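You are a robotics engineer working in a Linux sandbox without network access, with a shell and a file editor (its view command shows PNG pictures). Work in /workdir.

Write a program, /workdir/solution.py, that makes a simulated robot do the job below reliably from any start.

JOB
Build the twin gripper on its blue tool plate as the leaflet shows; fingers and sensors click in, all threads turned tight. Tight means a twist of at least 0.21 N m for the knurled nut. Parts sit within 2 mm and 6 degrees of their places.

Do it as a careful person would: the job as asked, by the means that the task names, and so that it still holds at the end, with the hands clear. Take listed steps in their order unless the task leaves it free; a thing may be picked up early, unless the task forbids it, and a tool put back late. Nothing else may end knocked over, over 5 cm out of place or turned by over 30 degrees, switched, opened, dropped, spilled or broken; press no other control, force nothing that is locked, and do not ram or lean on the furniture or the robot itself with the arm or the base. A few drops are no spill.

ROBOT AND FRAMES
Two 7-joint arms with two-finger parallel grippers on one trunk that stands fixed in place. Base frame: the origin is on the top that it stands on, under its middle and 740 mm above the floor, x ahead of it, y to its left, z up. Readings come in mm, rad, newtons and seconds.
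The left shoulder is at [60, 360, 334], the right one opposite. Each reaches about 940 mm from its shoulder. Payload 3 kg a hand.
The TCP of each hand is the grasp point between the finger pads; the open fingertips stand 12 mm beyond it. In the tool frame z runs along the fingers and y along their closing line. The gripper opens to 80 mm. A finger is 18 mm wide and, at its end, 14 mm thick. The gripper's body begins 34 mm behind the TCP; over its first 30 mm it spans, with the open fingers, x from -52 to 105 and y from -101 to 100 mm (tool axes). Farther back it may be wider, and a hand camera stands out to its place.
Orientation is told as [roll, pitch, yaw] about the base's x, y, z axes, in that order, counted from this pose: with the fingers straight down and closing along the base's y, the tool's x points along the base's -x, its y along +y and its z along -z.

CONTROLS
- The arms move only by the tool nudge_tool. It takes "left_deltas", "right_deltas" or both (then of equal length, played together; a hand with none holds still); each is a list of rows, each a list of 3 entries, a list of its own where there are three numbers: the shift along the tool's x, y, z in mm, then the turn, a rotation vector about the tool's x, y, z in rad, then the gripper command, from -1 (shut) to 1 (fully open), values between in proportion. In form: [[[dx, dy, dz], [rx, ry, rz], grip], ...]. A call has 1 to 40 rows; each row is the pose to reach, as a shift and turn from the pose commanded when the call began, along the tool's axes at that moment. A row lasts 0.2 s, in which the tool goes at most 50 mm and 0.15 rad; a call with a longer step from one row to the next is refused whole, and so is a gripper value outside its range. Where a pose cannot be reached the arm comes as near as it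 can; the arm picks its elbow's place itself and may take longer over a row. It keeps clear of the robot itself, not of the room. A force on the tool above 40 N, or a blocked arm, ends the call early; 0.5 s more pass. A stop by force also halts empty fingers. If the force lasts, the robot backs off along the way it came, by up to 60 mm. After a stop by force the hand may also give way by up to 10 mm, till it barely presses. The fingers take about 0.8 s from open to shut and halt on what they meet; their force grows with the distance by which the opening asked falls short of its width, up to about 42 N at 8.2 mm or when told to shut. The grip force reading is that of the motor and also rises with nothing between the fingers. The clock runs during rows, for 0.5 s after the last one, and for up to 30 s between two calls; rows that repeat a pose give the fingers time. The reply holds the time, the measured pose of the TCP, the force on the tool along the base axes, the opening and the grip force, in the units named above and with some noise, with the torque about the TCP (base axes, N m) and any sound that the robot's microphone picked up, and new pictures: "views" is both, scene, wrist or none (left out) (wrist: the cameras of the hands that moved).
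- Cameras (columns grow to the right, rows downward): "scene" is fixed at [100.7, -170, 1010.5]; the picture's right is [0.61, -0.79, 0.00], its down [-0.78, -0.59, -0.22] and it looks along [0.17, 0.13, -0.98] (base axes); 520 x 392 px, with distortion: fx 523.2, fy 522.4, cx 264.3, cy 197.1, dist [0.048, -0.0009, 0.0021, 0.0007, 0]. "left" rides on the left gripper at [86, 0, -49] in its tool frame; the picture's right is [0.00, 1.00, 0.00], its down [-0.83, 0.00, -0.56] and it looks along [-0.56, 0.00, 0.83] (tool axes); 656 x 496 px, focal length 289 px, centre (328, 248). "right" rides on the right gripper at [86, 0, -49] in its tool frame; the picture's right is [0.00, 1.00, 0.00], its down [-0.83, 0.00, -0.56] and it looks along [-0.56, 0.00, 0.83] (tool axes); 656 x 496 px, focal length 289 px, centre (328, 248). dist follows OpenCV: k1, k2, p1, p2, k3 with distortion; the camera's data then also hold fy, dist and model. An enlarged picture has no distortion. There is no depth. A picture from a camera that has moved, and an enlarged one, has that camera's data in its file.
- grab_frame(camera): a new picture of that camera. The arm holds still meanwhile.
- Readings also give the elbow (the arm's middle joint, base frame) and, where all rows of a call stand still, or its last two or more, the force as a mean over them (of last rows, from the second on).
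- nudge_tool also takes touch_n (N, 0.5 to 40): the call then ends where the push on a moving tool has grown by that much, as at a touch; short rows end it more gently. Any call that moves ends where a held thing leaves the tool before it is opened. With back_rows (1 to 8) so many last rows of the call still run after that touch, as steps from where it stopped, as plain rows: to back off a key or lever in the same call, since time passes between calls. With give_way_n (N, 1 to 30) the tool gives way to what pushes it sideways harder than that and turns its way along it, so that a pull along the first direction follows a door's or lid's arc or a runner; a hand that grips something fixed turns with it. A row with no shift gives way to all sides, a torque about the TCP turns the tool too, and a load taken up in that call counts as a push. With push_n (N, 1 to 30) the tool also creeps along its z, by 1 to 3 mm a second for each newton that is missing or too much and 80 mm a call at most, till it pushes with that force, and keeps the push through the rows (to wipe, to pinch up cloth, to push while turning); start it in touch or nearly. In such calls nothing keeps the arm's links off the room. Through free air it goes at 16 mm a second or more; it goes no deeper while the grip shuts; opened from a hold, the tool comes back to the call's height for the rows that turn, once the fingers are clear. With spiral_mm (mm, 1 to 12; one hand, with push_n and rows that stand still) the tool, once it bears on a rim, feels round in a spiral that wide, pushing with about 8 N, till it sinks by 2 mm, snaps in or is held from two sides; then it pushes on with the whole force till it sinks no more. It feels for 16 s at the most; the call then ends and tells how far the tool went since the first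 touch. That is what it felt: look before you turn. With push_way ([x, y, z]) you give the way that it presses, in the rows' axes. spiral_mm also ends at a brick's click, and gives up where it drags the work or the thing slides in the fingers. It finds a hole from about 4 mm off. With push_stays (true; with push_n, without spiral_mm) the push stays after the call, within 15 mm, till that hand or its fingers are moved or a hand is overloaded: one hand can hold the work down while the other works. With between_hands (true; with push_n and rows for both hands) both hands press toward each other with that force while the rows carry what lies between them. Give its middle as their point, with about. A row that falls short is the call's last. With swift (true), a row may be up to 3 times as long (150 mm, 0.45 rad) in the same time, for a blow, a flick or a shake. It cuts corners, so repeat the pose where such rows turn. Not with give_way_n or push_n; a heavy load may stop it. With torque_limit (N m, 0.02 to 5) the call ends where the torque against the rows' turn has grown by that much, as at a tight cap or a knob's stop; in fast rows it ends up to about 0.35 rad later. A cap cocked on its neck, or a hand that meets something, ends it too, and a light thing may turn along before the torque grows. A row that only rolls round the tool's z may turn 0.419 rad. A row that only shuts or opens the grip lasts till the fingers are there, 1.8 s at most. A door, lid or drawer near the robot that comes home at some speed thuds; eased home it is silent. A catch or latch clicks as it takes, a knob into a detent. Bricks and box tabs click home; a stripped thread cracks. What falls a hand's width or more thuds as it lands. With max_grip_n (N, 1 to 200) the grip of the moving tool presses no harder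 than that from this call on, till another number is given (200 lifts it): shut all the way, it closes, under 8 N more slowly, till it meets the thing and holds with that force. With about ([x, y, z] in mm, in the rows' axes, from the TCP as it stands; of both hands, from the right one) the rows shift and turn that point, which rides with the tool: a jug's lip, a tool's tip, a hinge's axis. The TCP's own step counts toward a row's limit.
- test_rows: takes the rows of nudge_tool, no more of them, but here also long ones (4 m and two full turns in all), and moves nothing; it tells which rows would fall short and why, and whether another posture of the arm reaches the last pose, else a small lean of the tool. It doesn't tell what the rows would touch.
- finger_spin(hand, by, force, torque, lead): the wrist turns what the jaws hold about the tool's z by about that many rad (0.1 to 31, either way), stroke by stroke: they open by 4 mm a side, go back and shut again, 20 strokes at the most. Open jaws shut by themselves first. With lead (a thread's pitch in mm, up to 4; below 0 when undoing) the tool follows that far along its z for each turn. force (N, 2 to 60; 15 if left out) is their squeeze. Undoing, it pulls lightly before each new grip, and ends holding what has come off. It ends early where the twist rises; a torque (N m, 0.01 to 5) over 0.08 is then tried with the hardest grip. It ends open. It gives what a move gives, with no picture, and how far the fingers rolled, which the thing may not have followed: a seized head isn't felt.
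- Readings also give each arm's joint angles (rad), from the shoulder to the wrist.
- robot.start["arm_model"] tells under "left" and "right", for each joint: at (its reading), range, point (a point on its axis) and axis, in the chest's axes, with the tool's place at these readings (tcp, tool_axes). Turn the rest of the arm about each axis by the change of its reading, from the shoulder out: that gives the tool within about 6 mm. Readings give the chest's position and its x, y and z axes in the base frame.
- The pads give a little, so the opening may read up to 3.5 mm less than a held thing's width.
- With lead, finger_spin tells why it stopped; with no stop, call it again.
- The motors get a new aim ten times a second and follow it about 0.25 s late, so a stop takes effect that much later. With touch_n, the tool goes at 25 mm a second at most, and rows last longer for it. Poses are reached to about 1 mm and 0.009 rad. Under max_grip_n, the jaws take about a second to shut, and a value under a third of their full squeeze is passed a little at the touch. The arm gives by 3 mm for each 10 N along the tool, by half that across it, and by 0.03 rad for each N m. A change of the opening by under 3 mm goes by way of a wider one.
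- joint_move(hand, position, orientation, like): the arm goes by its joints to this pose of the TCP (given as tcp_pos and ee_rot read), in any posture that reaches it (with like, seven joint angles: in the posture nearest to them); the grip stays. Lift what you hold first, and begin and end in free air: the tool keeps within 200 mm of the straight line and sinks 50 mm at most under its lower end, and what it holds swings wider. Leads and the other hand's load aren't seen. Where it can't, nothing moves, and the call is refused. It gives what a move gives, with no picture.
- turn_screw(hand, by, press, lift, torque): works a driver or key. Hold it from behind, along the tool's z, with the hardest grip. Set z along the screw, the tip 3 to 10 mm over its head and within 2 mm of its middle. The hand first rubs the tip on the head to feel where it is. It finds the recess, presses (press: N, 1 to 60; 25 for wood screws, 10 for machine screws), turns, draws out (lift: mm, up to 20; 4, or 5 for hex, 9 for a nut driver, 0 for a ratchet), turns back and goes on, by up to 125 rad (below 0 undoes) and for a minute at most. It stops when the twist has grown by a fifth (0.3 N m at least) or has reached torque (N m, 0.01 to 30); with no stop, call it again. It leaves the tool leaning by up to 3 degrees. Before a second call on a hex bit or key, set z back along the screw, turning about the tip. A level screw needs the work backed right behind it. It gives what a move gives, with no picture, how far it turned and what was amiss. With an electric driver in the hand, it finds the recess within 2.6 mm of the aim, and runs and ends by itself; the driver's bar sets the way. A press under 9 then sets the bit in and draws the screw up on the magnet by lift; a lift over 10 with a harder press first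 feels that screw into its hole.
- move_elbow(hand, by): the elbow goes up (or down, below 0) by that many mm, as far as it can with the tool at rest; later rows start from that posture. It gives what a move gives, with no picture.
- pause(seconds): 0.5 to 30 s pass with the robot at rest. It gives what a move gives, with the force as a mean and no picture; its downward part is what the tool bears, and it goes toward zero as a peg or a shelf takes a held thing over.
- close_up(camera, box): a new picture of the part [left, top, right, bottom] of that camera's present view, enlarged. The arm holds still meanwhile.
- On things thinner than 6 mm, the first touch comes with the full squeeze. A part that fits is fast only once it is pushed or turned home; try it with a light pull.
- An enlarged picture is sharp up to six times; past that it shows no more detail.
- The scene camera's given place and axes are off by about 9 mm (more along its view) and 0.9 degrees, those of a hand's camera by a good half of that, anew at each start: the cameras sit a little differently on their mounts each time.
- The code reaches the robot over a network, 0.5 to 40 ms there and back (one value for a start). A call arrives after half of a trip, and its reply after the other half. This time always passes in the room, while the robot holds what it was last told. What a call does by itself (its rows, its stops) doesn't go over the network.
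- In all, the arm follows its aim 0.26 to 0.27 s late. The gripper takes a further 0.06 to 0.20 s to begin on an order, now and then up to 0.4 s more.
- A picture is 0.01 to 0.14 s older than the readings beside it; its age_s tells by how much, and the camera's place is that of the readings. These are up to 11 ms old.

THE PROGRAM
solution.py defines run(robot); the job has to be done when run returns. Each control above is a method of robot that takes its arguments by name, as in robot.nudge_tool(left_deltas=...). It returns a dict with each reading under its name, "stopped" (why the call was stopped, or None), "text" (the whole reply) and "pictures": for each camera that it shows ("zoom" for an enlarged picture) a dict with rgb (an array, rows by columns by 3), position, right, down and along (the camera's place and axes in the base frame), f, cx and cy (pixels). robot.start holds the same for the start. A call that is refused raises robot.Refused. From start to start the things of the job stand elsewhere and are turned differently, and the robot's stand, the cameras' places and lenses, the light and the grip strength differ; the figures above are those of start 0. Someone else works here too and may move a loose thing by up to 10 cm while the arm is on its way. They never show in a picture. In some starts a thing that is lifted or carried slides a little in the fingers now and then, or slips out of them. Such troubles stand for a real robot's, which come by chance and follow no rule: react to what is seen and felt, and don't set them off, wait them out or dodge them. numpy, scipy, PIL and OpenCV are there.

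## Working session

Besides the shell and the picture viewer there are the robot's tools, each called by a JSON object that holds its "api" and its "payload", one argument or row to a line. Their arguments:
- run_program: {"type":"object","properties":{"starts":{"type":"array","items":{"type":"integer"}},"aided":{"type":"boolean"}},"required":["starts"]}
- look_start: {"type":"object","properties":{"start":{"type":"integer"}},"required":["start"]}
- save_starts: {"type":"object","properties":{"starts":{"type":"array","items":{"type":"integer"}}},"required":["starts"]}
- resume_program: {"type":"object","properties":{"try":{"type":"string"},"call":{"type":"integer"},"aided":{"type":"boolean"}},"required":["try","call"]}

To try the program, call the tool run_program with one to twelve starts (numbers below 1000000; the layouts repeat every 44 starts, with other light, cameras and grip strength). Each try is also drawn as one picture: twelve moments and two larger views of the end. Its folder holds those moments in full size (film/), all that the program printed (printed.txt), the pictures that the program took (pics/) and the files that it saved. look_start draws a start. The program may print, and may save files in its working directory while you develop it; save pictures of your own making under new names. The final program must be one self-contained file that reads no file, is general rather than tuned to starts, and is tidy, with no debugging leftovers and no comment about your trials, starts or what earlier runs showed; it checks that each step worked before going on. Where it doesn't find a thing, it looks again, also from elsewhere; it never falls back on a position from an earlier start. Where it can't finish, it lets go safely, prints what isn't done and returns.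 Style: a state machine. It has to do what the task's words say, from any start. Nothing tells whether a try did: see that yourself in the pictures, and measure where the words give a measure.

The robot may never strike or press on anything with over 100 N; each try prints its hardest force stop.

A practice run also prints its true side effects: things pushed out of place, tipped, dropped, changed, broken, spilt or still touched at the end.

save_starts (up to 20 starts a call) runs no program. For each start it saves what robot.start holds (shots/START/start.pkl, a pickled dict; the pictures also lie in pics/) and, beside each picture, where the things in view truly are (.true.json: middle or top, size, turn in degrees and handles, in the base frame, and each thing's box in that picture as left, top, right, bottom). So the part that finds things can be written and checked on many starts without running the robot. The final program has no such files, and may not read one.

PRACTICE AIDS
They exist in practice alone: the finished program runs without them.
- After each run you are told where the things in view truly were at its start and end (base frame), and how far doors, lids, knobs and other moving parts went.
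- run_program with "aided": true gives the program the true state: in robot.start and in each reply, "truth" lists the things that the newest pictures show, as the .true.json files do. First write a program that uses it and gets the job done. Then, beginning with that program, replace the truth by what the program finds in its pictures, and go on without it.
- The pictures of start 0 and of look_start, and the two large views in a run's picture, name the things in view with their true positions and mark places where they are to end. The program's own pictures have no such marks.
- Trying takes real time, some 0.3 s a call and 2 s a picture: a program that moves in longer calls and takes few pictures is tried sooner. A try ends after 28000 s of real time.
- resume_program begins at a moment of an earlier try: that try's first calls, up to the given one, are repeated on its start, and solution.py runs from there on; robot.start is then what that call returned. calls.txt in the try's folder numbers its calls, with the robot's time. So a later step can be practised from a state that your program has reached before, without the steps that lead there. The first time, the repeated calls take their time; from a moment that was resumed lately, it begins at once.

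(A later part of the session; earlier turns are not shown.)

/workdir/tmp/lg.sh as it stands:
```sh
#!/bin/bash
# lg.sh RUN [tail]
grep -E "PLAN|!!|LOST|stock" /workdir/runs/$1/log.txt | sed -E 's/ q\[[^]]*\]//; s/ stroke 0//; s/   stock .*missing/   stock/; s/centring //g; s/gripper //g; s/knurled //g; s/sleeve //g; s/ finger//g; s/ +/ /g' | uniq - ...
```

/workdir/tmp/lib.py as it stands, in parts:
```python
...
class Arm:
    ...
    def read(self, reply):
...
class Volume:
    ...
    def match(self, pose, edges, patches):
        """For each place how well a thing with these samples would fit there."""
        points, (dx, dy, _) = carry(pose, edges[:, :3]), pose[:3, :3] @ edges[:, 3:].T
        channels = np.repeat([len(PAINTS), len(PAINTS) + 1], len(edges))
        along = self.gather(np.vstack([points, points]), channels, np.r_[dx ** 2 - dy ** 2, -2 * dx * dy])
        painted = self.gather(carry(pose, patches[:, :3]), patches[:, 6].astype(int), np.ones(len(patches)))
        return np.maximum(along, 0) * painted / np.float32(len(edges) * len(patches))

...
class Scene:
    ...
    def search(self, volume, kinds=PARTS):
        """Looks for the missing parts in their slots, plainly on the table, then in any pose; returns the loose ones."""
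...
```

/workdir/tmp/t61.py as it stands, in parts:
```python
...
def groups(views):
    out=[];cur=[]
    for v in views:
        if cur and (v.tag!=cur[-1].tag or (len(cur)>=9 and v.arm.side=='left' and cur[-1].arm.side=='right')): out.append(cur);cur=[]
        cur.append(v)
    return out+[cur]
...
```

{"api": "run_program", "payload": {
  "starts": [265,266,267,269,271,273,277,278,280,285,302,306],
  "aided": true
}}

```text
start 265: the program ran to its end; ended at 968 s after 468 calls; force stops 0; side effects: none; picture: runs/033_start265/film.png
truly, at the start (base frame, mm): tool plate middle [181.0, -67.0, 14.0], turned -167.0 degrees; centring bush middle [372.0, -26.0, 10.0], turned -81.0 degrees; gripper body middle [434.0, -188.0, 29.0], turned -25.0 degrees; centring bush middle [453.0, -81.0, 10.0], turned -94.0 degrees; gripper body middle [310.0, 202.0, 29.0], turned -179.0 degrees; knurled nut middle [272.0, -276.0, 8.0], turned 65.0 degrees; vee finger middle [213.0, -226.0, 27.0], turned -156.0 degrees; flat finger middle [295.0, -403.0, 27.0], turned -130.0 degrees; sleeve sensor middle [106.0, -196.0, 29.0], turned -134.0 degrees; knurled nut middle [412.0, 5.0, 8.0], turned -74.0 degrees; vee finger middle [224.0, -300.0, 8.0], turned -69.0 degrees; flat finger middle [430.0, -304.0, 27.0], turned 107.0 degrees; sleeve sensor middle [340.0, -216.0, 29.0], turned -121.0 degrees; leaflet middle [620.0, -120.0, 133.0], turned -90.0 degrees; copper sleeve middle [337.0, 285.0, 39.0], turned 90.0 degrees; aluminium sleeve middle [337.0, 325.0, 39.0], turned 90.0 degrees
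truly, at the end (base frame, mm): tool plate middle [220.0, -63.0, 14.0], turned -148.0 degrees; gripper body middle [256.0, -23.0, 41.0], turned -147.0 degrees; gripper body middle [168.0, -78.0, 41.0], turned -148.0 degrees; knurled nut middle [153.0, -55.0, 28.0], turned 16.0 degrees; vee finger middle [192.0, -94.0, 88.0], turned -149.0 degrees; flat finger middle [171.0, -108.0, 88.0], turned -148.0 degrees; sleeve sensor middle [200.0, -130.0, 33.0], turned 138.0 degrees; knurled nut middle [242.0, 0.0, 28.0], turned -72.0 degrees; vee finger middle [281.0, -39.0, 88.0], turned -148.0 degrees; flat finger middle [260.0, -52.0, 88.0], turned -148.0 degrees; sleeve sensor middle [289.0, -75.0, 33.0], turned 106.0 degrees; guide bridge middle [440.0, 530.0, 19.0], turned -90.0 degrees; leaflet middle [623.0, 530.0, 133.0], turned -90.0 degrees
filled 12 moves 17 troubles 0 real=1329 cpu=161

start 266: the program ran to its end; ended at 858 s after 455 calls; force stops 0; side effects: none; picture: runs/033_start266/film.png
truly, at the start (base frame, mm): tool plate middle [381.0, -72.0, 14.0], turned 2.0 degrees; centring bush middle [223.0, 182.0, 10.0], turned -92.0 degrees; gripper body middle [409.0, 109.0, 29.0], turned -72.0 degrees; centring bush middle [198.0, -142.0, 10.0], turned -149.0 degrees; gripper body middle [141.0, 131.0, 29.0], turned -15.0 degrees; knurled nut middle [104.0, -19.0, 8.0], turned -110.0 degrees; vee finger middle [150.0, 21.0, 27.0], turned -41.0 degrees; flat finger middle [246.0, -414.0, 27.0], turned 3.0 degrees; sleeve sensor middle [320.0, -385.0, 29.0], turned -121.0 degrees; knurled nut middle [310.0, 144.0, 8.0], turned -108.0 degrees; vee finger middle [243.0, -70.0, 27.0], turned 155.0 degrees; flat finger middle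 [350.0, -182.0, 27.0], turned -67.0 degrees; sleeve sensor middle [193.0, -57.0, 29.0], turned -59.0 degrees; leaflet middle [596.0, -32.0, 133.0], turned -89.0 degrees; copper sleeve middle [337.0, 385.0, 39.0], turned 90.0 degrees; aluminium sleeve middle [293.0, 385.0, 39.0], turned 90.0 degrees
truly, at the end (base frame, mm): tool plate middle [368.0, -56.0, 14.0], turned 2.0 degrees; gripper body middle [317.0, -73.0, 41.0], turned 2.0 degrees; gripper body middle [421.0, -70.0, 41.0], turned 2.0 degrees; knurled nut middle [421.0, -96.0, 28.0], turned 180.0 degrees; vee finger middle [304.0, -46.0, 88.0], turned 2.0 degrees; flat finger middle [432.0, -43.0, 88.0], turned 2.0 degrees; sleeve sensor middle [419.0, -7.0, 33.0], turned 61.0 degrees; knurled nut middle [317.0, -99.0, 28.0], turned 179.0 degrees; vee finger middle [407.0, -43.0, 88.0], turned 1.0 degrees; flat finger middle [329.0, -45.0, 88.0], turned 1.0 degrees; sleeve sensor middle [315.0, -10.0, 33.0], turned 3.0 degrees; leaflet middle [623.0, 630.0, 133.0], turned -90.0 degrees; aluminium sleeve middle [337.0, 425.0, 39.0], turned 90.0 degrees; copper sleeve middle [293.0, 425.0, 39.0], turned 90.0 degrees; copper sleeve middle [337.0, 385.0, 39.0], turned 90.0 degrees; aluminium sleeve middle [293.0, 385.0, 39.0], turned 90.0 degrees
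filled 12 moves 15 troubles 0 real=1123 cpu=75

start 267: the program ran to its end; ended at 842 s after 441 calls; force stops 0; side effects: none; picture: runs/033_start267/film.png
truly, at the start (base frame, mm): tool plate middle [202.0, -199.0, 14.0], turned 100.0 degrees; centring bush middle [460.0, 44.0, 10.0], turned -72.0 degrees; gripper body middle [214.0, -17.0, 29.0], turned 150.0 degrees; centring bush middle [434.0, -24.0, 10.0], turned -1.0 degrees; gripper body middle [378.0, -91.0, 29.0], turned 133.0 degrees; knurled nut middle [220.0, 197.0, 8.0], turned 48.0 degrees; vee finger middle [467.0, -431.0, 27.0], turned 174.0 degrees; flat finger middle [349.0, -384.0, 8.0], turned 3.0 degrees; sleeve sensor middle [392.0, -205.0, 29.0], turned 27.0 degrees; knurled nut middle [289.0, -35.0, 8.0], turned 67.0 degrees; vee finger middle [470.0, -510.0, 27.0], turned -95.0 degrees; flat finger middle [457.0, -224.0, 27.0], turned 88.0 degrees; sleeve sensor middle [398.0, -317.0, 29.0], turned 30.0 degrees; leaflet middle [624.0, -160.0, 133.0], turned -90.0 degrees
truly, at the end (base frame, mm): tool plate middle [240.0, -190.0, 14.0], turned 101.0 degrees; gripper body middle [265.0, -238.0, 41.0], turned 101.0 degrees; gripper body middle [245.0, -137.0, 41.0], turned 101.0 degrees; knurled nut middle [271.0, -131.0, 28.0], turned 138.0 degrees; vee finger middle [221.0, -154.0, 88.0], turned 101.0 degrees; flat finger middle [236.0, -231.0, 88.0], turned 101.0 degrees; sleeve sensor middle [204.0, -251.0, 33.0], turned 97.0 degrees; knurled nut middle [291.0, -233.0, 28.0], turned -56.0 degrees; vee finger middle [241.0, -256.0, 88.0], turned 101.0 degrees; flat finger middle [216.0, -130.0, 88.0], turned 101.0 degrees; sleeve sensor middle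 [184.0, -148.0, 33.0], turned 146.0 degrees; guide bridge middle [440.0, 530.0, 19.0], turned -90.0 degrees; leaflet middle [623.0, 530.0, 133.0], turned -90.0 degrees
filled 12 moves 15 troubles 0 real=1207 cpu=97

start 269: the program ran to its end; ended at 1089 s after 554 calls; force stops 0; side effects: none; picture: runs/033_start269/film.png
truly, at the start (base frame, mm): tool plate middle [425.0, -68.0, 14.0], turned 86.0 degrees; centring bush middle [371.0, 235.0, 10.0], turned -54.0 degrees; gripper body middle [304.0, 205.0, 29.0], turned 158.0 degrees; centring bush middle [273.0, 6.0, 10.0], turned -10.0 degrees; gripper body middle [151.0, 93.0, 29.0], turned 93.0 degrees; knurled nut middle [140.0, -184.0, 8.0], turned -85.0 degrees; vee finger middle [255.0, -299.0, 8.0], turned -73.0 degrees; flat finger middle [260.0, -57.0, 27.0], turned 24.0 degrees; sleeve sensor middle [247.0, -154.0, 29.0], turned -76.0 degrees; knurled nut middle [409.0, 145.0, 8.0], turned -86.0 degrees; vee finger middle [137.0, -253.0, 27.0], turned 59.0 degrees; flat finger middle [387.0, -394.0, 27.0], turned -122.0 degrees; sleeve sensor middle [267.0, -107.0, 29.0], turned -70.0 degrees; leaflet middle [614.0, -64.0, 133.0], turned -89.0 degrees
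truly, at the end (base frame, mm): tool plate middle [427.0, -87.0, 14.0], turned 80.0 degrees; gripper body middle [433.0, -141.0, 41.0], turned 80.0 degrees; gripper body middle [451.0, -39.0, 41.0], turned 80.0 degrees; knurled nut middle [478.0, -43.0, 28.0], turned -24.0 degrees; vee finger middle [404.0, -148.0, 88.0], turned 80.0 degrees; flat finger middle [408.0, -124.0, 88.0], turned 80.0 degrees; sleeve sensor middle [372.0, -130.0, 33.0], turned 35.0 degrees; knurled nut middle [460.0, -146.0, 28.0], turned -89.0 degrees; vee finger middle [423.0, -46.0, 88.0], turned 80.0 degrees; flat finger middle [427.0, -22.0, 88.0], turned 80.0 degrees; sleeve sensor middle [390.0, -28.0, 33.0], turned -5.0 degrees; guide bridge middle [440.0, 630.0, 19.0], turned -90.0 degrees; leaflet middle [624.0, 630.0, 133.0], turned -90.0 degrees; aluminium sleeve middle [337.0, 425.0, 39.0], turned 90.0 degrees; copper sleeve middle [293.0, 425.0, 39.0], turned 90.0 degrees; copper sleeve middle [337.0, 385.0, 39.0], turned 90.0 degrees
filled 12 moves 20 troubles 3 real=1382 cpu=134

start 271: the program ran to its end; ended at 1167 s after 567 calls; force stops 0; side effects: none; picture: runs/033_start271/film.png
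truly, at the start (base frame, mm): tool plate middle [190.0, 154.0, 14.0], turned -18.0 degrees; centring bush middle [364.0, -15.0, 10.0], turned 164.0 degrees; gripper body middle [437.0, 246.0, 29.0], turned 110.0 degrees; centring bush middle [198.0, -170.0, 10.0], turned -179.0 degrees; gripper body middle [204.0, 324.0, 29.0], turned -49.0 degrees; knurled nut middle [208.0, -76.0, 8.0], turned 86.0 degrees; vee finger middle [200.0, -253.0, 8.0], turned -93.0 degrees; flat finger middle [322.0, 73.0, 27.0], turned 52.0 degrees; sleeve sensor middle [273.0, -56.0, 29.0], turned 173.0 degrees; knurled nut middle [420.0, -192.0, 8.0], turned -83.0 degrees; vee finger middle [372.0, -292.0, 27.0], turned -58.0 degrees; flat finger middle [313.0, -392.0, 27.0], turned -36.0 degrees; sleeve sensor middle [402.0, -240.0, 29.0], turned 18.0 degrees; leaflet middle [624.0, -60.0, 133.0], turned -90.0 degrees
truly, at the end (base frame, mm): tool plate middle [222.0, 136.0, 14.0], turned -20.0 degrees; gripper body middle [265.0, 104.0, 41.0], turned -21.0 degrees; gripper body middle [168.0, 140.0, 41.0], turned -20.0 degrees; knurled nut middle [158.0, 115.0, 28.0], turned -53.0 degrees; vee finger middle [166.0, 170.0, 88.0], turned -21.0 degrees; flat finger middle [286.0, 125.0, 88.0], turned -20.0 degrees; sleeve sensor middle [190.0, 198.0, 33.0], turned -43.0 degrees; knurled nut middle [256.0, 78.0, 28.0], turned -146.0 degrees; vee finger middle [262.0, 134.0, 88.0], turned -21.0 degrees; flat finger middle [189.0, 161.0, 89.0], turned -21.0 degrees; sleeve sensor middle [287.0, 162.0, 33.0], turned -153.0 degrees; guide bridge middle [440.0, 630.0, 19.0], turned -90.0 degrees; leaflet middle [624.0, 630.0, 133.0], turned -90.0 degrees; aluminium sleeve middle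 [337.0, 425.0, 39.0], turned 90.0 degrees; copper sleeve middle [293.0, 425.0, 39.0], turned 90.0 degrees; copper sleeve middle [337.0, 385.0, 39.0], turned 90.0 degrees
filled 12 moves 21 troubles 4 real=1515 cpu=216

start 273: the program ran to its end; ended at 1001 s after 526 calls; force stops 0; side effects: none; picture: runs/033_start273/film.png
truly, at the start (base frame, mm): tool plate middle [426.0, 97.0, 14.0], turned 88.0 degrees; centring bush middle [331.0, 201.0, 10.0], turned -178.0 degrees; gripper body middle [308.0, -104.0, 29.0], turned 12.0 degrees; centring bush middle [168.0, 60.0, 10.0], turned -101.0 degrees; gripper body middle [187.0, 151.0, 29.0], turned -67.0 degrees; knurled nut middle [394.0, -179.0, 8.0], turned 174.0 degrees; vee finger middle [455.0, -114.0, 27.0], turned -117.0 degrees; flat finger middle [221.0, -151.0, 27.0], turned -129.0 degrees; sleeve sensor middle [414.0, -87.0, 29.0], turned 64.0 degrees; knurled nut middle [179.0, -45.0, 8.0], turned -75.0 degrees; vee finger middle [294.0, -382.0, 8.0], turned 173.0 degrees; flat finger middle [515.0, -287.0, 27.0], turned -157.0 degrees; sleeve sensor middle [462.0, -76.0, 29.0], turned 15.0 degrees; leaflet middle [612.0, -47.0, 133.0], turned -92.0 degrees; copper sleeve middle [337.0, 385.0, 39.0], turned 90.0 degrees; leaflet middle [624.0, 630.0, 133.0], turned -90.0 degrees
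truly, at the end (base frame, mm): tool plate middle [406.0, 116.0, 14.0], turned 93.0 degrees; gripper body middle [418.0, 169.0, 41.0], turned 93.0 degrees; gripper body middle [423.0, 65.0, 41.0], turned 93.0 degrees; knurled nut middle [450.0, 66.0, 28.0], turned 56.0 degrees; vee finger middle [396.0, 51.0, 88.0], turned 93.0 degrees; flat finger middle [391.0, 180.0, 88.0], turned 93.0 degrees; sleeve sensor middle [361.0, 62.0, 33.0], turned -82.0 degrees; knurled nut middle [446.0, 170.0, 28.0], turned 5.0 degrees; vee finger middle [392.0, 155.0, 88.0], turned 92.0 degrees; flat finger middle [395.0, 76.0, 88.0], turned 92.0 degrees; sleeve sensor middle [357.0, 166.0, 33.0], turned -12.0 degrees; guide bridge middle [440.0, 630.0, 19.0], turned -90.0 degrees; leaflet middle [624.0, 630.0, 133.0], turned -90.0 degrees; aluminium sleeve middle [337.0, 425.0, 39.0], turned 90.0 degrees; copper sleeve middle [293.0, 425.0, 39.0], turned 90.0 degrees; copper sleeve middle [337.0, 385.0, 39.0], turned 90.0 degrees
filled 12 moves 17 troubles 1 real=1393 cpu=141

start 277: the program ran to its end; ended at 1519 s after 682 calls; force stops 0; side effects: none; picture: runs/033_start277/film.png
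truly, at the start (base frame, mm): tool plate middle [138.0, -182.0, 14.0], turned -148.0 degrees; centring bush middle [138.0, 141.0, 10.0], turned 172.0 degrees; gripper body middle [175.0, 76.0, 29.0], turned -105.0 degrees; centring bush middle [357.0, -60.0, 10.0], turned -173.0 degrees; gripper body middle [470.0, 95.0, 29.0], turned 179.0 degrees; knurled nut middle [181.0, -36.0, 8.0], turned 159.0 degrees; vee finger middle [419.0, -442.0, 27.0], turned -161.0 degrees; flat finger middle [314.0, -522.0, 27.0], turned -124.0 degrees; sleeve sensor middle [451.0, -317.0, 29.0], turned -71.0 degrees; knurled nut middle [430.0, 5.0, 8.0], turned 120.0 degrees; vee finger middle [315.0, -91.0, 27.0], turned 137.0 degrees; flat finger middle [241.0, -490.0, 27.0], turned -112.0 degrees; sleeve sensor middle [386.0, -244.0, 29.0], turned -156.0 degrees; leaflet middle [617.0, -167.0, 133.0], turned -90.0 degrees
truly, at the end (base frame, mm): tool plate middle [161.0, -155.0, 14.0], turned -131.0 degrees; gripper body middle [116.0, -185.0, 41.0], turned -130.0 degrees; gripper body middle [184.0, -106.0, 41.0], turned -131.0 degrees; knurled nut middle [95.0, -167.0, 28.0], turned -121.0 degrees; vee finger middle [145.0, -193.0, 88.0], turned -131.0 degrees; flat finger middle [128.0, -212.0, 88.0], turned -132.0 degrees; sleeve sensor middle [163.0, -225.0, 33.0], turned -37.0 degrees; knurled nut middle [163.0, -88.0, 28.0], turned 67.0 degrees; vee finger middle [212.0, -114.0, 88.0], turned -130.0 degrees; flat finger middle [196.0, -133.0, 88.0], turned -131.0 degrees; sleeve sensor middle [230.0, -146.0, 33.0], turned 88.0 degrees; guide bridge middle [440.0, 530.0, 19.0], turned -90.0 degrees; leaflet middle [623.0, 530.0, 133.0], turned -90.0 degrees
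filled 12 moves 26 troubles 4 real=2329 cpu=798

start 278: the program ran to its end; ended at 865 s after 461 calls; force stops 0; side effects: none; picture: runs/033_start278/film.png
truly, at the start (base frame, mm): tool plate middle [353.0, -53.0, 14.0], turned -133.0 degrees; centring bush middle [539.0, 188.0, 10.0], turned -54.0 degrees; gripper body middle [138.0, -13.0, 29.0], turned 46.0 degrees; centring bush middle [468.0, 163.0, 10.0], turned -99.0 degrees; gripper body middle [159.0, 116.0, 29.0], turned -166.0 degrees; knurled nut middle [464.0, 106.0, 8.0], turned 21.0 degrees; vee finger middle [373.0, -196.0, 8.0], turned 110.0 degrees; flat finger middle [115.0, -220.0, 27.0], turned 134.0 degrees; sleeve sensor middle [125.0, -136.0, 29.0], turned -43.0 degrees; knurled nut middle [366.0, 164.0, 8.0], turned 97.0 degrees; vee finger middle [214.0, -52.0, 27.0], turned -138.0 degrees; flat finger middle [264.0, 95.0, 27.0], turned 152.0 degrees; sleeve sensor middle [170.0, -218.0, 29.0], turned -147.0 degrees; leaflet middle [618.0, -80.0, 133.0], turned -90.0 degrees
truly, at the end (base frame, mm): tool plate middle [358.0, -50.0, 14.0], turned -140.0 degrees; gripper body middle [308.0, -72.0, 41.0], turned -140.0 degrees; gripper body middle [388.0, -5.0, 41.0], turned -140.0 degrees; knurled nut middle [291.0, -51.0, 28.0], turned -86.0 degrees; vee finger middle [414.0, -18.0, 88.0], turned -140.0 degrees; flat finger middle [316.0, -101.0, 88.0], turned -140.0 degrees; sleeve sensor middle [348.0, -120.0, 33.0], turned 27.0 degrees; knurled nut middle [371.0, 15.0, 28.0], turned 81.0 degrees; vee finger middle [335.0, -85.0, 88.0], turned -141.0 degrees; flat finger middle [395.0, -34.0, 88.0], turned -140.0 degrees; sleeve sensor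 middle [428.0, -53.0, 33.0], turned 117.0 degrees; guide bridge middle [440.0, 630.0, 19.0], turned -90.0 degrees; leaflet middle [624.0, 630.0, 133.0], turned -90.0 degrees; aluminium sleeve middle [337.0, 425.0, 39.0], turned 90.0 degrees; copper sleeve middle [293.0, 425.0, 39.0], turned 90.0 degrees; copper sleeve middle [337.0, 385.0, 39.0], turned 90.0 degrees
filled 12 moves 15 troubles 0 real=1137 cpu=95

start 280: the program ran to its end; ended at 880 s after 431 calls; force stops 0; side effects: none; picture: runs/033_start280/film.png
truly, at the start (base frame, mm): tool plate middle [302.0, -119.0, 14.0], turned 167.0 degrees; centring bush middle [442.0, 13.0, 10.0], turned 150.0 degrees; gripper body middle [342.0, 155.0, 29.0], turned -110.0 degrees; centring bush middle [399.0, 51.0, 10.0], turned -88.0 degrees; gripper body middle [303.0, 22.0, 29.0], turned 25.0 degrees; knurled nut middle [404.0, 260.0, 8.0], turned -95.0 degrees; vee finger middle [234.0, 44.0, 27.0], turned 20.0 degrees; flat finger middle [500.0, -383.0, 27.0], turned 65.0 degrees; sleeve sensor middle [219.0, -328.0, 8.0], turned 101.0 degrees; knurled nut middle [457.0, 136.0, 8.0], turned 103.0 degrees; vee finger middle [237.0, 90.0, 27.0], turned -133.0 degrees; flat finger middle [429.0, -200.0, 27.0], turned 94.0 degrees; sleeve sensor middle [152.0, -182.0, 29.0], turned -55.0 degrees; leaflet middle [607.0, -28.0, 133.0], turned -93.0 degrees
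truly, at the end (base frame, mm): tool plate middle [295.0, -121.0, 14.0], turned 166.0 degrees; gripper body middle [350.0, -119.0, 41.0], turned 166.0 degrees; gripper body middle [249.0, -93.0, 41.0], turned 166.0 degrees; knurled nut middle [356.0, -93.0, 28.0], turned -179.0 degrees; vee finger middle [254.0, -122.0, 88.0], turned 166.0 degrees; flat finger middle [331.0, -142.0, 88.0], turned 166.0 degrees; sleeve sensor middle [334.0, -179.0, 33.0], turned 70.0 degrees; knurled nut middle [255.0, -67.0, 28.0], turned -44.0 degrees; vee finger middle [355.0, -148.0, 88.0], turned 166.0 degrees; flat finger middle [230.0, -116.0, 88.0], turned 165.0 degrees; sleeve sensor middle [233.0, -153.0, 33.0], turned 156.0 degrees; guide bridge middle [440.0, 630.0, 19.0], turned -90.0 degrees; leaflet middle [624.0, 630.0, 133.0], turned -90.0 degrees; aluminium sleeve middle [337.0, 425.0, 39.0], turned 90.0 degrees; copper sleeve middle [293.0, 425.0, 39.0], turned 90.0 degrees; copper sleeve middle [337.0, 385.0, 39.0], turned 90.0 degrees
filled 12 moves 14 troubles 0 real=1140 cpu=112

start 285: the program ran to its end; ended at 1105 s after 550 calls; force stops 0; side effects: none; picture: runs/033_start285/film.png
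truly, at the start (base frame, mm): tool plate middle [252.0, -93.0, 14.0], turned -90.0 degrees; centring bush middle [344.0, -104.0, 10.0], turned -173.0 degrees; gripper body middle [122.0, -185.0, 29.0], turned -10.0 degrees; centring bush middle [403.0, -118.0, 10.0], turned 117.0 degrees; gripper body middle [384.0, 190.0, 29.0], turned 94.0 degrees; knurled nut middle [428.0, -57.0, 8.0], turned 93.0 degrees; vee finger middle [405.0, -394.0, 27.0], turned 107.0 degrees; flat finger middle [140.0, -98.0, 27.0], turned 10.0 degrees; sleeve sensor middle [143.0, -222.0, 8.0], turned -33.0 degrees; knurled nut middle [231.0, -238.0, 8.0], turned -109.0 degrees; vee finger middle [187.0, -233.0, 8.0], turned 155.0 degrees; flat finger middle [273.0, -434.0, 27.0], turned 83.0 degrees; sleeve sensor middle [402.0, -189.0, 29.0], turned 86.0 degrees; leaflet middle [574.0, -110.0, 133.0], turned -90.0 degrees
truly, at the end (base frame, mm): tool plate middle [250.0, -81.0, 14.0], turned -95.0 degrees; gripper body middle [231.0, -132.0, 41.0], turned -95.0 degrees; gripper body middle [239.0, -28.0, 41.0], turned -95.0 degrees; knurled nut middle [213.0, -26.0, 28.0], turned -136.0 degrees; vee finger middle [267.0, -18.0, 88.0], turned -95.0 degrees; flat finger middle [256.0, -147.0, 88.0], turned -95.0 degrees; sleeve sensor middle [292.0, -137.0, 33.0], turned 134.0 degrees; knurled nut middle [204.0, -129.0, 28.0], turned -79.0 degrees; vee finger middle [259.0, -122.0, 88.0], turned -95.0 degrees; flat finger middle [265.0, -43.0, 88.0], turned -95.0 degrees; sleeve sensor middle [301.0, -34.0, 33.0], turned -129.0 degrees; leaflet middle [573.0, 580.0, 133.0], turned -90.0 degrees; aluminium sleeve middle [287.0, 375.0, 39.0], turned 90.0 degrees
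filled 12 moves 19 troubles 2 real=1534 cpu=180

start 302: the program ran to its end; ended at 992 s after 516 calls; force stops 1, the hardest at 40 N; side effects: none; picture: runs/033_start302/film.png
truly, at the start (base frame, mm): tool plate middle [239.0, -34.0, 14.0], turned 14.0 degrees; gripper body middle [379.0, -207.0, 29.0], turned 109.0 degrees; gripper body middle [373.0, 170.0, 29.0], turned -161.0 degrees; knurled nut middle [421.0, -12.0, 8.0], turned 112.0 degrees; vee finger middle [444.0, -103.0, 27.0], turned -49.0 degrees; flat finger middle [374.0, -329.0, 27.0], turned -114.0 degrees; sleeve sensor middle [203.0, -386.0, 29.0], turned -173.0 degrees; knurled nut middle [114.0, 208.0, 8.0], turned 121.0 degrees; vee finger middle [77.0, -201.0, 8.0], turned -172.0 degrees; flat finger middle [124.0, -210.0, 27.0], turned 73.0 degrees; sleeve sensor middle [269.0, -151.0, 29.0], turned -40.0 degrees; leaflet middle [574.0, -60.0, 133.0], turned -90.0 degrees; leaflet middle [573.0, 630.0, 133.0], turned -90.0 degrees
truly, at the end (base frame, mm): tool plate middle [237.0, -37.0, 14.0], turned 7.0 degrees; gripper body middle [290.0, -45.0, 41.0], turned 8.0 degrees; gripper body middle [187.0, -58.0, 41.0], turned 7.0 degrees; knurled nut middle [190.0, -85.0, 28.0], turned -1.0 degrees; vee finger middle [274.0, -20.0, 88.0], turned 7.0 degrees; flat finger middle [299.0, -17.0, 88.0], turned 7.0 degrees; sleeve sensor middle [179.0, 3.0, 33.0], turned -121.0 degrees; knurled nut middle [294.0, -72.0, 28.0], turned 7.0 degrees; vee finger middle [67.0, -41.0, 8.0], turned -176.0 degrees; flat finger middle [196.0, -30.0, 88.0], turned 7.0 degrees; sleeve sensor middle [282.0, 16.0, 33.0], turned -3.0 degrees; leaflet middle [573.0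, 630.0, 133.0], turned -90.0 degrees
filled 11 moves 17 troubles 0 real=1316 cpu=104

start 306: the program ran to its end; ended at 1097 s after 568 calls; force stops 0; side effects: none; picture: runs/033_start306/film.png
truly, at the start (base frame, mm): tool plate middle [327.0, 9.0, 14.0], turned -110.0 degrees; centring bush middle [248.0, -178.0, 10.0], turned -107.0 degrees; gripper body middle [153.0, 198.0, 29.0], turned 151.0 degrees; gripper body middle [297.0, 203.0, 29.0], turned 31.0 degrees; knurled nut middle [466.0, -125.0, 8.0], turned 110.0 degrees; vee finger middle [223.0, -291.0, 8.0], turned 121.0 degrees; flat finger middle [445.0, -189.0, 27.0], turned -113.0 degrees; sleeve sensor middle [391.0, -175.0, 29.0], turned 76.0 degrees; knurled nut middle [170.0, -135.0, 8.0], turned -115.0 degrees; vee finger middle [172.0, -368.0, 27.0], turned 34.0 degrees; flat finger middle [255.0, -427.0, 27.0], turned 91.0 degrees; sleeve sensor middle [130.0, -228.0, 29.0], turned 3.0 degrees; leaflet middle [611.0, -76.0, 133.0], turned -92.0 degrees
truly, at the end (base frame, mm): tool plate middle [328.0, 8.0, 14.0], turned -105.0 degrees; gripper body middle [300.0, -38.0, 41.0], turned -105.0 degrees; gripper body middle [327.0, 62.0, 41.0], turned -105.0 degrees; knurled nut middle [274.0, -31.0, 28.0], turned 144.0 degrees; vee finger middle [329.0, -33.0, 88.0], turned -105.0 degrees; flat finger middle [350.0, 43.0, 88.0], turned -105.0 degrees; sleeve sensor middle [387.0, 46.0, 33.0], turned -74.0 degrees; knurled nut middle [301.0, 69.0, 28.0], turned 124.0 degrees; vee finger middle [356.0, 68.0, 88.0], turned -104.0 degrees; flat finger middle [323.0, -58.0, 88.0], turned -105.0 degrees; sleeve sensor middle [360.0, -54.0, 33.0], turned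 -72.0 degrees; guide bridge middle [440.0, 630.0, 19.0], turned -90.0 degrees; leaflet middle [623.0, 630.0, 133.0], turned -90.0 degrees; aluminium sleeve middle [337.0, 425.0, 39.0], turned 90.0 degrees; copper sleeve middle [293.0, 425.0, 39.0], turned 90.0 degrees; copper sleeve middle [337.0, 385.0, 39.0], turned 90.0 degrees
filled 12 moves 20 troubles 2 real=1389 cpu=153
```

```bash
cd /workdir; tmp/lg.sh 033_start302 16; tail -12 runs/033_start302/log.txt | cut -c1-200; for s in 269 271 273 277 285 306; do echo "# $s"; grep -E '!!' runs/033_start$s/log.txt | cut -c1-150; done
```

```text
PLAN left bush at [ 322. -146. 10.] up1.0 lean 0 w12 open 25 m0.43 -> the bush on the left m0.42 cpu 5
PLAN left body at [ 379. -207. 29.] up1.0 lean 0 w46 open 59 m0.86 -> the body on the right m0.96 cpu 2
PLAN right body at [373. 170. 29.] up1.0 lean 0 w28 open 41 m0.97 -> the body on the left m0.67 cpu 1
PLAN left nut at [421. -12. 8.] up1.0 lean 0 w28 open 41 m0.58 -> the nut on the left m0.36 stroke 60 cpu 2
PLAN right nut at [113. 208. 8.] up1.0 lean 0 w28 open 41 m0.28 -> the nut on the right m0.33 stroke 60 cpu 1
PLAN left body at [285. -49. 41.] up1.0 lean 0 w28 open 41 m0.44 -> the body on the right m0.45 cpu 4
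PLAN left sensor at [ 270. -151. 29.] up1.0 lean 0 w14 open 27 m1.00 -> the sensor on the right m0.63 cpu 2
PLAN left sensor at [ 204. -386. 29.] up1.0 lean 30 w14 open 27 m0.56 -> the sensor on the left m0.32 cpu 2
PLAN left flat at [ 374. -329. 26.] up1.0 lean 0 w16 open 29 m1.00 -> the flat on the right m0.91 cpu 1
PLAN left flat at [ 124. -210. 26.] up1.0 lean 0 w16 open 29 m0.40 -> the flat on the left m0.63 cpu 1
PLAN left vee at [ 444. -104. 26.] up1.0 lean 37 w8 open 21 m0.24 -> stand m1.00 cpu 2
PLAN left vee at [ 267. -224. 35.] up1.0 lean 0 w16 open 29 m0.74 -> the vee on the right m0.45 cpu 1
PLAN right vee at [ 76. -201. 8.] up0.0 lean 82 w8 open 21 m0.06 -> [420. 312.] m1.00 cpu 21
PLAN right vee at [419. 285. 8.] up0.0 lean 75 w8 open 21 m0.37 -> stand m0.32 cpu 2
PLAN left vee at [ 223. -224. 29.] up1.0 lean 0 w16 open 29 m0.79 -> the vee on the left m0.32 cpu 1
stock [] []
      plate d [-0.1 -0. ] 0.0 r=0.86
      seated vee finger dz 1.24 r=0.00 true [61.0, 114.0] yaw 7.0 off 104
      plate d [-0.4  0. ] -0.0 r=0.86
      seated vee finger dz -2.67 r=0.00 true [61.0, 114.0] yaw 7.0 off 104
== choose call 508 t=971 real=1296 cpu=97
== find call 508 t=971 real=1296 cpu=97
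      seated vee finger dz 5.65 r=0.17 true [61.0, 114.0] yaw 7.0 off 104
   stock plate0.86 vee0.84 stand0.98 stand0.91 missing [] []
== confirm call 515 t=981 real=1306 cpu=100
== choose call 515 t=981 real=1306 cpu=100
== finish call 515 t=981 real=1311 cpu=103
   .. not done: the vee finger on the left
# 269
   !! deliver: the gripper body is not in the fingers
   !! deliver: stopped (left hand): the held thing left the tool; the commanded pose is now the measured one
   !! grip: the fingers did not get the vee finger
# 271
   !! grip: the fingers did not get the centring bush
   !! deliver: the centring bush is not in the fingers
   !! deliver: the gripper body is not in the fingers
   !! deliver: the vee finger is not in the fingers
# 273
   !! deliver: stopped (left hand): the held thing left the tool; the commanded pose is now the measured one
# 277
   !! deliver: stopped (left hand): the held thing left the tool; the commanded pose is now the measured one
   !! deliver: stopped (left hand): the held thing left the tool; the commanded pose is now the measured one
   !! deliver: the vee finger is not in the fingers
   !! deliver: stopped (right hand): the held thing left the tool; the commanded pose is now the measured one
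# 285
   !! deliver: the centring bush is not in the fingers
   !! deliver: stopped (right hand): the held thing left the tool; the commanded pose is now the measured one
# 306
   !! approach: no free way for the right arm
   !! approach: no free way for the right arm
```

```bash
cd /workdir; cat > tmp/t82.py <<'EOF'
import re,glob,sys,numpy as np
n=ok=0
for d in sorted(glob.glob(f'/workdir/runs/{sys.argv[1]}_start*')):
    L=open(d+'/log.txt').read().split('\n'); kind=None
    for i,l in enumerate(L):
        m=re.match(r'   PLAN (\w+) (.*?) at .* lean (\d+) w(\d+).*-> (.*?) m\d',l)
        if m: kind=(m[2].replace(' finger','').split()[-1],m[3],m[5][:5])
        if 'give_' in l and 'mv#' in l:
            g=lambda s:(re.search(r'part-place \[(.*?)\] F \[(.*?)\]',s).groups())
            a,b=g(L[i-1]),g(l)
            za,zb=float(a[0].split()[2]),float(b[0].split()[2]); n+=1; ok+=zb<za-3
            print(d[-3:],*kind,'|',*(' '.join(x.split()) for x in (a[0],'->',b[0],'F',b[1])),l.split('sq')[1][:50])
print(n,ok)
EOF
python tmp/t82.py 033
```

```text
265 sensor 30 the s | -0.2 -0.3 5.7 -> -0.1 -0. 0. F 0.5 -0.8 14.9 41  heard: snap
265 vee 0 the v | 0.4 0.4 8.2 -> 0.2 0.2 7.9 F -2.5 1.1 15.6 40 
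266 bush 0 the c | -0.2 0.5 6.3 -> -0.3 0.4 -0.6 F 0.5 0.3 9.7 22 
266 flat 0 the f | 2. 0.8 8. -> 2.3 0.5 7.8 F -1. 0.4 13. 21 
266 flat 0 the f | -1. -0.4 7.5 -> -1.2 -0.2 0.2 F -1.6 2.5 12.6 22  heard: snap
269 flat 0 the f | 0.8 -0.2 7.9 -> -0.6 -0.8 0.4 F 1.2 -0.2 14.1 35  heard: snap
269 vee 75 stand | 1.5 0.5 7.2 -> 1.3 0.6 7.1 F -1.5 -0.3 17.6 35 
271 bush 0 the c | -0.4 0.6 6.6 -> -0.4 -0.3 -0.9 F 1.2 1.8 9.5 22 
271 flat 0 the f | 0.8 1.2 7.5 -> -0.2 0.1 -0.3 F -1.8 -1.5 11.4 22  heard: snap
273 bush 0 the c | 0.2 1.4 8.5 -> -0. 2.3 8.5 F 0.9 -1.4 14.5 43 
273 flat 0 the f | 0.4 -2. 7.8 -> -1.1 -0.5 0.1 F -0.8 1.6 14.9 43  heard: snap
277 vee 0 the v | 0.4 -1.2 7.1 -> -0.6 -0.9 -0.1 F 1.3 -0.4 15.7 31  heard: snap
277 vee 75 stand | 1.2 -1.3 8.8 -> 0.2 -0.2 1. F -0.5 0.5 12.7 31 
278 bush 0 the c | -0.4 0.3 8. -> 0. -0.6 -0.1 F 0.5 -0.3 13.1 37 
278 flat 0 the f | -0.4 0.6 5.8 -> 0.3 1. 5.3 F 3.9 0.7 13.9 37 
280 flat 0 the f | 1.3 0.2 7. -> 0.2 -0.5 -0.4 F -0.1 0.6 9.3 22  heard: snap
280 flat 0 the f | 0.2 -1.4 6.6 -> 0.1 -0.9 -0.4 F -1.4 -0.7 11.1 23  heard: snap
285 vee 0 the v | 2. 1.1 8.7 -> 1.9 0.3 8. F -1.4 -0.3 12.4 24 
302 flat 0 the f | 0.3 -1.2 7.8 -> 0.5 1. -0.1 F 1.6 -0.8 8.4 22  heard: snap
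302 flat 0 the f | -0.4 -1.1 7.2 -> -1.3 0. -0.4 F 2.4 -0.5 9.3 22  heard: snap
302 vee 37 stand | 0.3 0.7 7.5 -> 0.5 1.2 0.2 F -0.7 -1.2 10.6 22 
306 flat 0 the f | 0. -1. 8.1 -> -1. 0.7 0.1 F 2. -0.2 11.7 31  heard: snap
306 flat 45 the f | 2.5 0.3 5.7 -> 2. -0.9 -2.5 F -3. 1.4 11.3 31  heard: snap
306 vee 68 stand | -1. 1.4 7.7 -> -1.1 1.4 7.5 F 0.8 -1.2 13.2 31 
306 vee 68 stand | -0.1 0.6 7.1 -> 0.5 0.2 7. F -1. -1.3 12.8 31 
25 17
```

```bash
cd /workdir; tail -52 runs/033_start302/log.txt | head -42 | cut -c1-220; cat src/d_space.py | sed -n 1,110p
```

```text
   PLAN right vee finger at [419. 285.   8.] up0.0 lean 75 w8 open 21 m0.37 q[ 0.9  0.8  0.1  1.7  0.2  0.5 -0.7] -> stand m0.32 stroke 0 cpu 2
== approach call 462 t=904 real=1231 cpu=95
== grip call 465 t=907 real=1234 cpu=95
== deliver call 470 t=915 real=1239 cpu=95
== insert call 472 t=919 real=1242 cpu=95
      hold [-2.8  0.   1.  -0.   0.4  0. ] s=0.79 true-est [0.2 0.4 2.8] tilt 0
      stand d [0. 0.] 0.0 r=0.98
   mv#473  part-place [ 1.6  1.4 16.6] F [ 0.  -0.1  0.3] w7.4 sq22 
      hold [-3.   0.   1.1 -0.   0.5  0. ] s=0.76 true-est [-0.4  0.1  2.4] tilt 0
      stand d [0. 0.] 0.0 r=0.98
   mv#475  part-place [ 0.8  0.8 13.2] F [-0.4  0.7  0.3] w7.4 sq22 
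   mv#476 touch13.6 part-place [ 0.1  0.3 -3. ] F [-1.7  2.8  8. ] w7.4 sq22 
== release call 477 t=926 real=1250 cpu=95
   mv#477  part-place [ 0.1  0.4 -3. ] F [-0.4  1.1  4.4] w7.4 sq22 
   mv#478  part-place [-0.2  0.3 -2.5] F [ 0.8  0.5 -1.3] w7.4 sq22 
   mv#479  part-place [-0.2  0.3 -2.5] F [0.  0.5 0.6] w15.7 sq0 
   mv#480  tool [ 54.8   0.6 -14.9  -0.4  -0.6   0.1] F [-0.4 -0.3  0.5] w15.7 sq0 
== check call 481 t=931 real=1254 cpu=95
      stand d [0. 0.] 0.0 r=0.98
      seated vee finger dz -4.66 r=0.85 true [7.0, 60.0] yaw -90.0 off 1
== choose call 482 t=931 real=1254 cpu=95
   PLAN left vee finger at [ 223. -224.   29.] up1.0 lean 0 w16 open 29 m0.79 q[ 1.3  0.5  0.   2.  -0.   0.7 -0.3] -> the vee finger on the left m0.32 stroke 0 cpu 1
== approach call 482 t=931 real=1255 cpu=96
== grip call 488 t=942 real=1261 cpu=96
== deliver call 493 t=950 real=1267 cpu=96
== insert call 495 t=954 real=1271 cpu=96
      hold [ 0.4 -1.  -0.   0.1  0.2 -0. ] s=0.51 true-est [-1.1  1.4  4.7] tilt 2
      plate d [0.7 0.4] 0.1 r=0.85
   mv#496  part-place [-0.9  0.2 17.2] F [-0.2  0.8  0.5] w15.8 sq22 
      hold [ 0.1 -0.9  1.4  0.2  6.1 -0. ] s=0.61 true-est [0.6 1.6 5.2] tilt 1
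      plate d [ 0.3 -0.1] -0.0 r=0.85
   mv#498  part-place [-1.3  1.5 12. ] F [ 0.6  1.  -0.8] w15.8 sq22 
   mv#499 touch13.3 part-place [-0.5  0.8  3. ] F [-0.1 -0.7  1.5] w15.8 sq22 row 18 (left): touch was asked; the commanded pose
   mv#500 touch26 part-place [-0.1 -1.3 -1.2] F [-1.1  1.6 20.9] w15.8 sq22 
== release call 501 t=965 real=1287 cpu=97
   mv#501  part-place [-0.6 -0.9 -1.1] F [-0.1 -1.7  8.3] w15.8 sq22 
   mv#502  part-place [-0.8  0.1 -0.9] F [-1.5 -0.9  2.6] w15.8 sq22 
   mv#503  part-place [-0.7  0.8 -2.8] F [0.8 0.2 0.3] w22.9 sq0  heard: thud
   mv#504  tool [  0.3   2.  -52.5   0.2  -6.2   0.2] F [-0.2  0.5  0.1] w22.9 sq0 
== check call 505 t=969 real=1293 cpu=97
      plate d [-0.1 -0. ] 0.0 r=0.86
      seated vee finger dz 1.24 r=0.00 true [61.0, 114.0] yaw 7.0 off 104


# ---------------------------------------------------------------- the robot's shape and its room

HAND = [Box((-21, -104, -111), (21, 104, -35)),     # palm
        Box((-53, -18, -82), (-21, 18, -45)),       # connector
        Box((78, -14, -82), (112, 14, -49)),        # camera
        Box((21, -10, -100), (85, 10, -68)),        # its bracket
        Box((-44, -44, -160), (44, 90, -108))]      # flange
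FINGERTIP = 12.5   # how far the fingers reach beyond the TCP
BALL = np.array([[0, 0, -1]] + [[np.cos(a) * r, np.sin(a) * r, z]
                                for r, z in ((1, 0), (0.7, -0.7)) for a in circle(8)])


@functools.lru_cache(maxsize=64)
def finger_boxes(opening):
    layers = ((9, 0, 15, -5, FINGERTIP), (10, 7, 21, -12, -5), (10, 9, 26.5, -36, -12))
    return [Box((-half, side * (opening / 2 + inner), top), (half, side * (opening / 2 + outer), tip))
            for side in (-1, 1) for half, inner, outer, top, tip in layers]


def shell(boxes, step):
    """Points on the boxes, but for their faces toward the wrist."""
    skin = np.vstack([box.skin(step) for box in boxes])
    return np.unique(skin[skin[:, 5] > -1, :3], axis=0)


HAND_POINTS = shell(HAND, 14)


@functools.lru_cache(maxsize=64)
def hand_points(opening):
    return np.vstack([shell(finger_boxes(opening), 9), HAND_POINTS])


class Relief:
    """The height of whatever stands at each place of the table."""
    CELL = 2.0
    CORNER = np.array([-340.0, -1100.0])
    SIZE = (600, 1100)
    MARGINS = (2, 4, 8, 14, 24)
    NOTHING, WALL = -100.0, 2000.0

    def __init__(self, heights=None):
        self.heights = np.full(self.SIZE, self.NOTHING, np.float32) if heights is None else heights.copy()
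        self.widened = {}

    @classmethod
    def cells(cls, points):
        return tuple(np.clip((points[..., axis] - corner) / cls.CELL + 0.5, 0, size - 1).astype(int)
                     for axis, (corner, size) in enumerate(zip(cls.CORNER, cls.SIZE)))

    @classmethod
    @functools.cache
    def places(cls):
        return np.indices(cls.SIZE) * cls.CELL + cls.CORNER[:, None, None]

    @classmethod
    def of_room(cls, edge=-450.0):
        """The arms' feet, the camera mast, the walls, and the shelf that stands beyond the table's right edge."""
        relief = cls()
        x, y = cls.places()
        relief.heights[from_feet(x, y) < 99] = 225
        relief.heights[np.hypot(x, y) < 54] = 42
        relief.heights[(abs(y) < 30) & (x > -30) & (x < 73)] = 102
        relief.heights[np.hypot(np.maximum(x + 5, 0), y) < 38] = cls.WALL
        relief.heights[(x > 700) | (x < -300) | (y > 980) | (y < edge - 530)] = cls.WALL
        relief.heights[x < np.where(y < edge - 40, np.minimum(edge - 40 - y, 50), -np.inf)] = cls.WALL
        return relief

    def add(self, points):
        np.maximum.at(self.heights, self.cells(points), points[:, 2])
        self.widened = {}
        return self

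    def widen(self, margin):
        """The heights with everything made wider by the margin."""
        if margin not in self.widened:
            reach = int(np.ceil(margin / self.CELL))
            disc = np.hypot(*(np.indices((2 * reach + 1,) * 2) - reach)) <= reach + 0.3
            self.widened[margin] = cv2.dilate(self.heights, disc.astype(np.uint8))
        return self.widened[margin]

    def surface(self):
        """Points on the tops and the sides of what stands on the table."""
        tops = np.dstack([*self.places(), self.heights])
        low = (self.heights > 0) & (self.heights < 230)
        rims = tops[low & (cv2.erode(self.heights, np.ones((3, 3), np.uint8)) < self.heights - 5)]
        return np.vstack([tops[low]] + [rims[rims[:, 2] > drop] - drop * Z for drop in range(3, 100, 3)])

    def clearance(self, points, margins=MARGINS):
        """The room that each set of points has; zero or less where it touches something."""
        cells, heights = np.ravel_multi_index(self.cells(points), self.SIZE), points[..., 2].astype(np.float32)
        return np.max([np.minimum((heights - self.widen(margin).take(cells)).min(-1), margin)
                       for margin in margins], axis=0)


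class Kinematics:
    """Joint angles to poses and back, for many poses at once."""
    PARKED = np.array([0.7, 0.22, -1.5, 2.25, 0.2, 0.85, -0.8])  # the shoulder's narrow side faces the other arm's work
    RADII = np.array([72, 64, 62, 58, 58, 64, 64, 64, 60, 60, 60, 56, 44, 56, 56, 56, 48.0])
    TRUNK, WRIST = slice(0, 5), slice(13, None)  # which of these balls belong to the arm's foot and to its end
    SLACK = 0.45  # a distance from the joints' ends that is wide enough

    def __init__(self, start, side):
        model = start['arm_model'][side]
        chest = shift(*start['chest position'])
        chest[:3, :3] = np.array(start['chest axes']).T
        tool = shift(*model['tcp'])
        tool[:3, :3] = np.array(model['tool_axes']).T
```

```bash
cd /workdir/tmp; cat sim.py; cat t61.py | head -40
```

```text
# planner-only simulation on saved scenes: N (tmp/scenes/N.pkl) or a path
from data import *
ALL={k.name:k for k in PARTS+(PLATE,FINGER_STAND,SENSOR_STAND)}
def make(n):
    d=pickle.load(open(n if '/' in n else f'/workdir/tmp/scenes/{n}.pkl','rb'))
    f=Fake(); f.start=d['start']; arms=[Arm(f,x) for x in('left','right')]; arms[0].other,arms[1].other=arms[1],arms[0]
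    S=Scene(); S.fixtures=Relief(np.maximum(d["heights"],np.where(np.hypot(Relief.places()[0]-60,abs(Relief.places()[1])-360)<99,225,-100)).astype(np.float32)); S.open_mat=d['open_mat']; T=[Thing(ALL[k],p) for k,p in d['things']]
    S.plate=T[0]; S.loose=[t for t in T if t.kind in PARTS]; S.stands=[t for t in T[1:] if t.kind not in PARTS]
    for sl,(f,s) in zip(S.slots,d.get('slots',())):
        if f: S.mark(sl,True)
        sl.started=s
    return [a for a in arms if a.side in d.get('arms',('left','right'))],S
if __name__=='__main__':
  for n in sys.argv[1:]:
    arms,S=make(n); P=Planner(S,arms); out=[]; t0=time.time(); slow=0; RT=0
    for a in arms: a.joints=Kinematics.PARKED.copy()
    while S.due() and len(out)<20:
        t1=time.time(); pick,place=P.next_move(S.due()); slow=max(slow,time.time()-t1)
        if not pick:
            sl=S.due()[0]; th=min([t for t in S.loose if t.kind is sl.kind],key=lambda t:len(P.picks(t,S.relief(t),grasps(t.kind))))
            out.append(f'STUCK({sl},picks {len(P.picks(th,S.relief(th),grasps(th.kind)))} at {th.middle.round()})'); S.loose.remove(th); S.mark(sl,True); continue
        legs=''; t2=time.time()
        def go(a,q):
            global legs
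            if abs(a.joints-q).max()>0.01:
                r=a.route(q,S.cover(),[]); legs+=str(len(r)) if r else '!'
                if not r: pickle.dump((a.side,a.joints,q,a.other.joints,a.width,a.load,S.cover().heights,n),open(f'/workdir/tmp/fail_{int(time.time()*10)%100000}.pkl','wb'))
                a.joints=q
        a=pick.arm; a.width=pick.opening; go(a.other,Kinematics.PARKED); go(a,pick.hover); a.width=pick.grasp.width; a.load=carry(inverse(pick.grasp.pose),pick.thing.kind.coarse); go(a,place.hover); a.load=NO_POINTS; RT+=time.time()-t2
        if place.slot and place.slot.filled:
            g=place.pose@shift(*-np.array(place.slot.place)); S.dragged=S.dragged@inverse(S.plate.pose)@g; out.append(f'DRAG{(g-S.plate.pose)[:2,3].round()}'); S.plate.pose=g; continue
        S.loose.remove(pick.thing); tilt=np.degrees(np.arccos(-np.clip((pick.pose@pick.grasp.pose)[2,2],-1,1)))
        out.append(f"{pick.arm.side[0]}{pick.thing.kind.name.split()[-1 if 'finger' not in pick.thing.kind.name else 0][:3]}{'' if place.slot else '>stand' if place.holder else '>set'}{f'L{np.degrees(pick.grasp.lean):.0f}' if pick.grasp.lean>.01 else ''}:{pick.merit*100:.0f}/{place.merit*100:.0f}"+(f's{np.degrees(place.stroke):.0f}' if place.stroke else '')+'|'+legs)
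        if len(sys.argv)<3: print(out[-1],round(time.time()-t1,1),flush=True)
        if place.slot: S.mark(place.slot,True)
        else: S.loose.append(Thing(pick.thing.kind,place.pose))
    print(n,f'{time.time()-t0:.0f}s/{slow:.0f}s/{RT:.0f}s',' '.join(out),flush=True)
from data import *
from sim import make
def groups(views):
    out=[];cur=[]
    for v in views:
        if cur and (v.tag!=cur[-1].tag or (len(cur)>=9 and v.arm.side=='left' and cur[-1].arm.side=='right')): out.append(cur);cur=[]
        cur.append(v)
    return out+[cur]
def setup(run,scene='last.pkl'):
    import os
    arms,views,truth=load(run); M=pickle.load(open(f'/workdir/runs/{run}/mounts.pkl','rb'))
    for a in arms.values(): a.mount=M.get(a.side,np.eye(4))
    p=f'/workdir/runs/{run}/{scene}'
    if not os.path.exists(p): p=f'/workdir/runs/{run}/scene.pkl'
    return arms,views,truth,p
if __name__=='__main__':
  for run,kind,pose in (('031_start193',BUSH,shift(441,205,0)),):
    arms,views,truth,p=setup(run)
    for g in groups(views):
        if g[0].tag not in('find',): continue
        _,S=make(p)
        t=refine(Thing(kind,pose),g,S.things)
        e=np.concatenate([v.edge_support(kind,t.pose,S.things) for v in g]); pa=np.concatenate([v.paint_support(kind,t.pose,S.things) for v in g])
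        vol=Volume(g,*Scene.AREA)
        c=vol.candidates(kind,kind.rests[0],30)
        print(g[0].n,len(g),t.middle,round(t.rating,2),e.mean().round(2),pa.mean().round(2),[(i,round(float(x.rating),2)) for i,x in enumerate(c) if np.linalg.norm(x.middle-t.middle)<5],[round(float(x.rating),2) for x in c[:5]])
```

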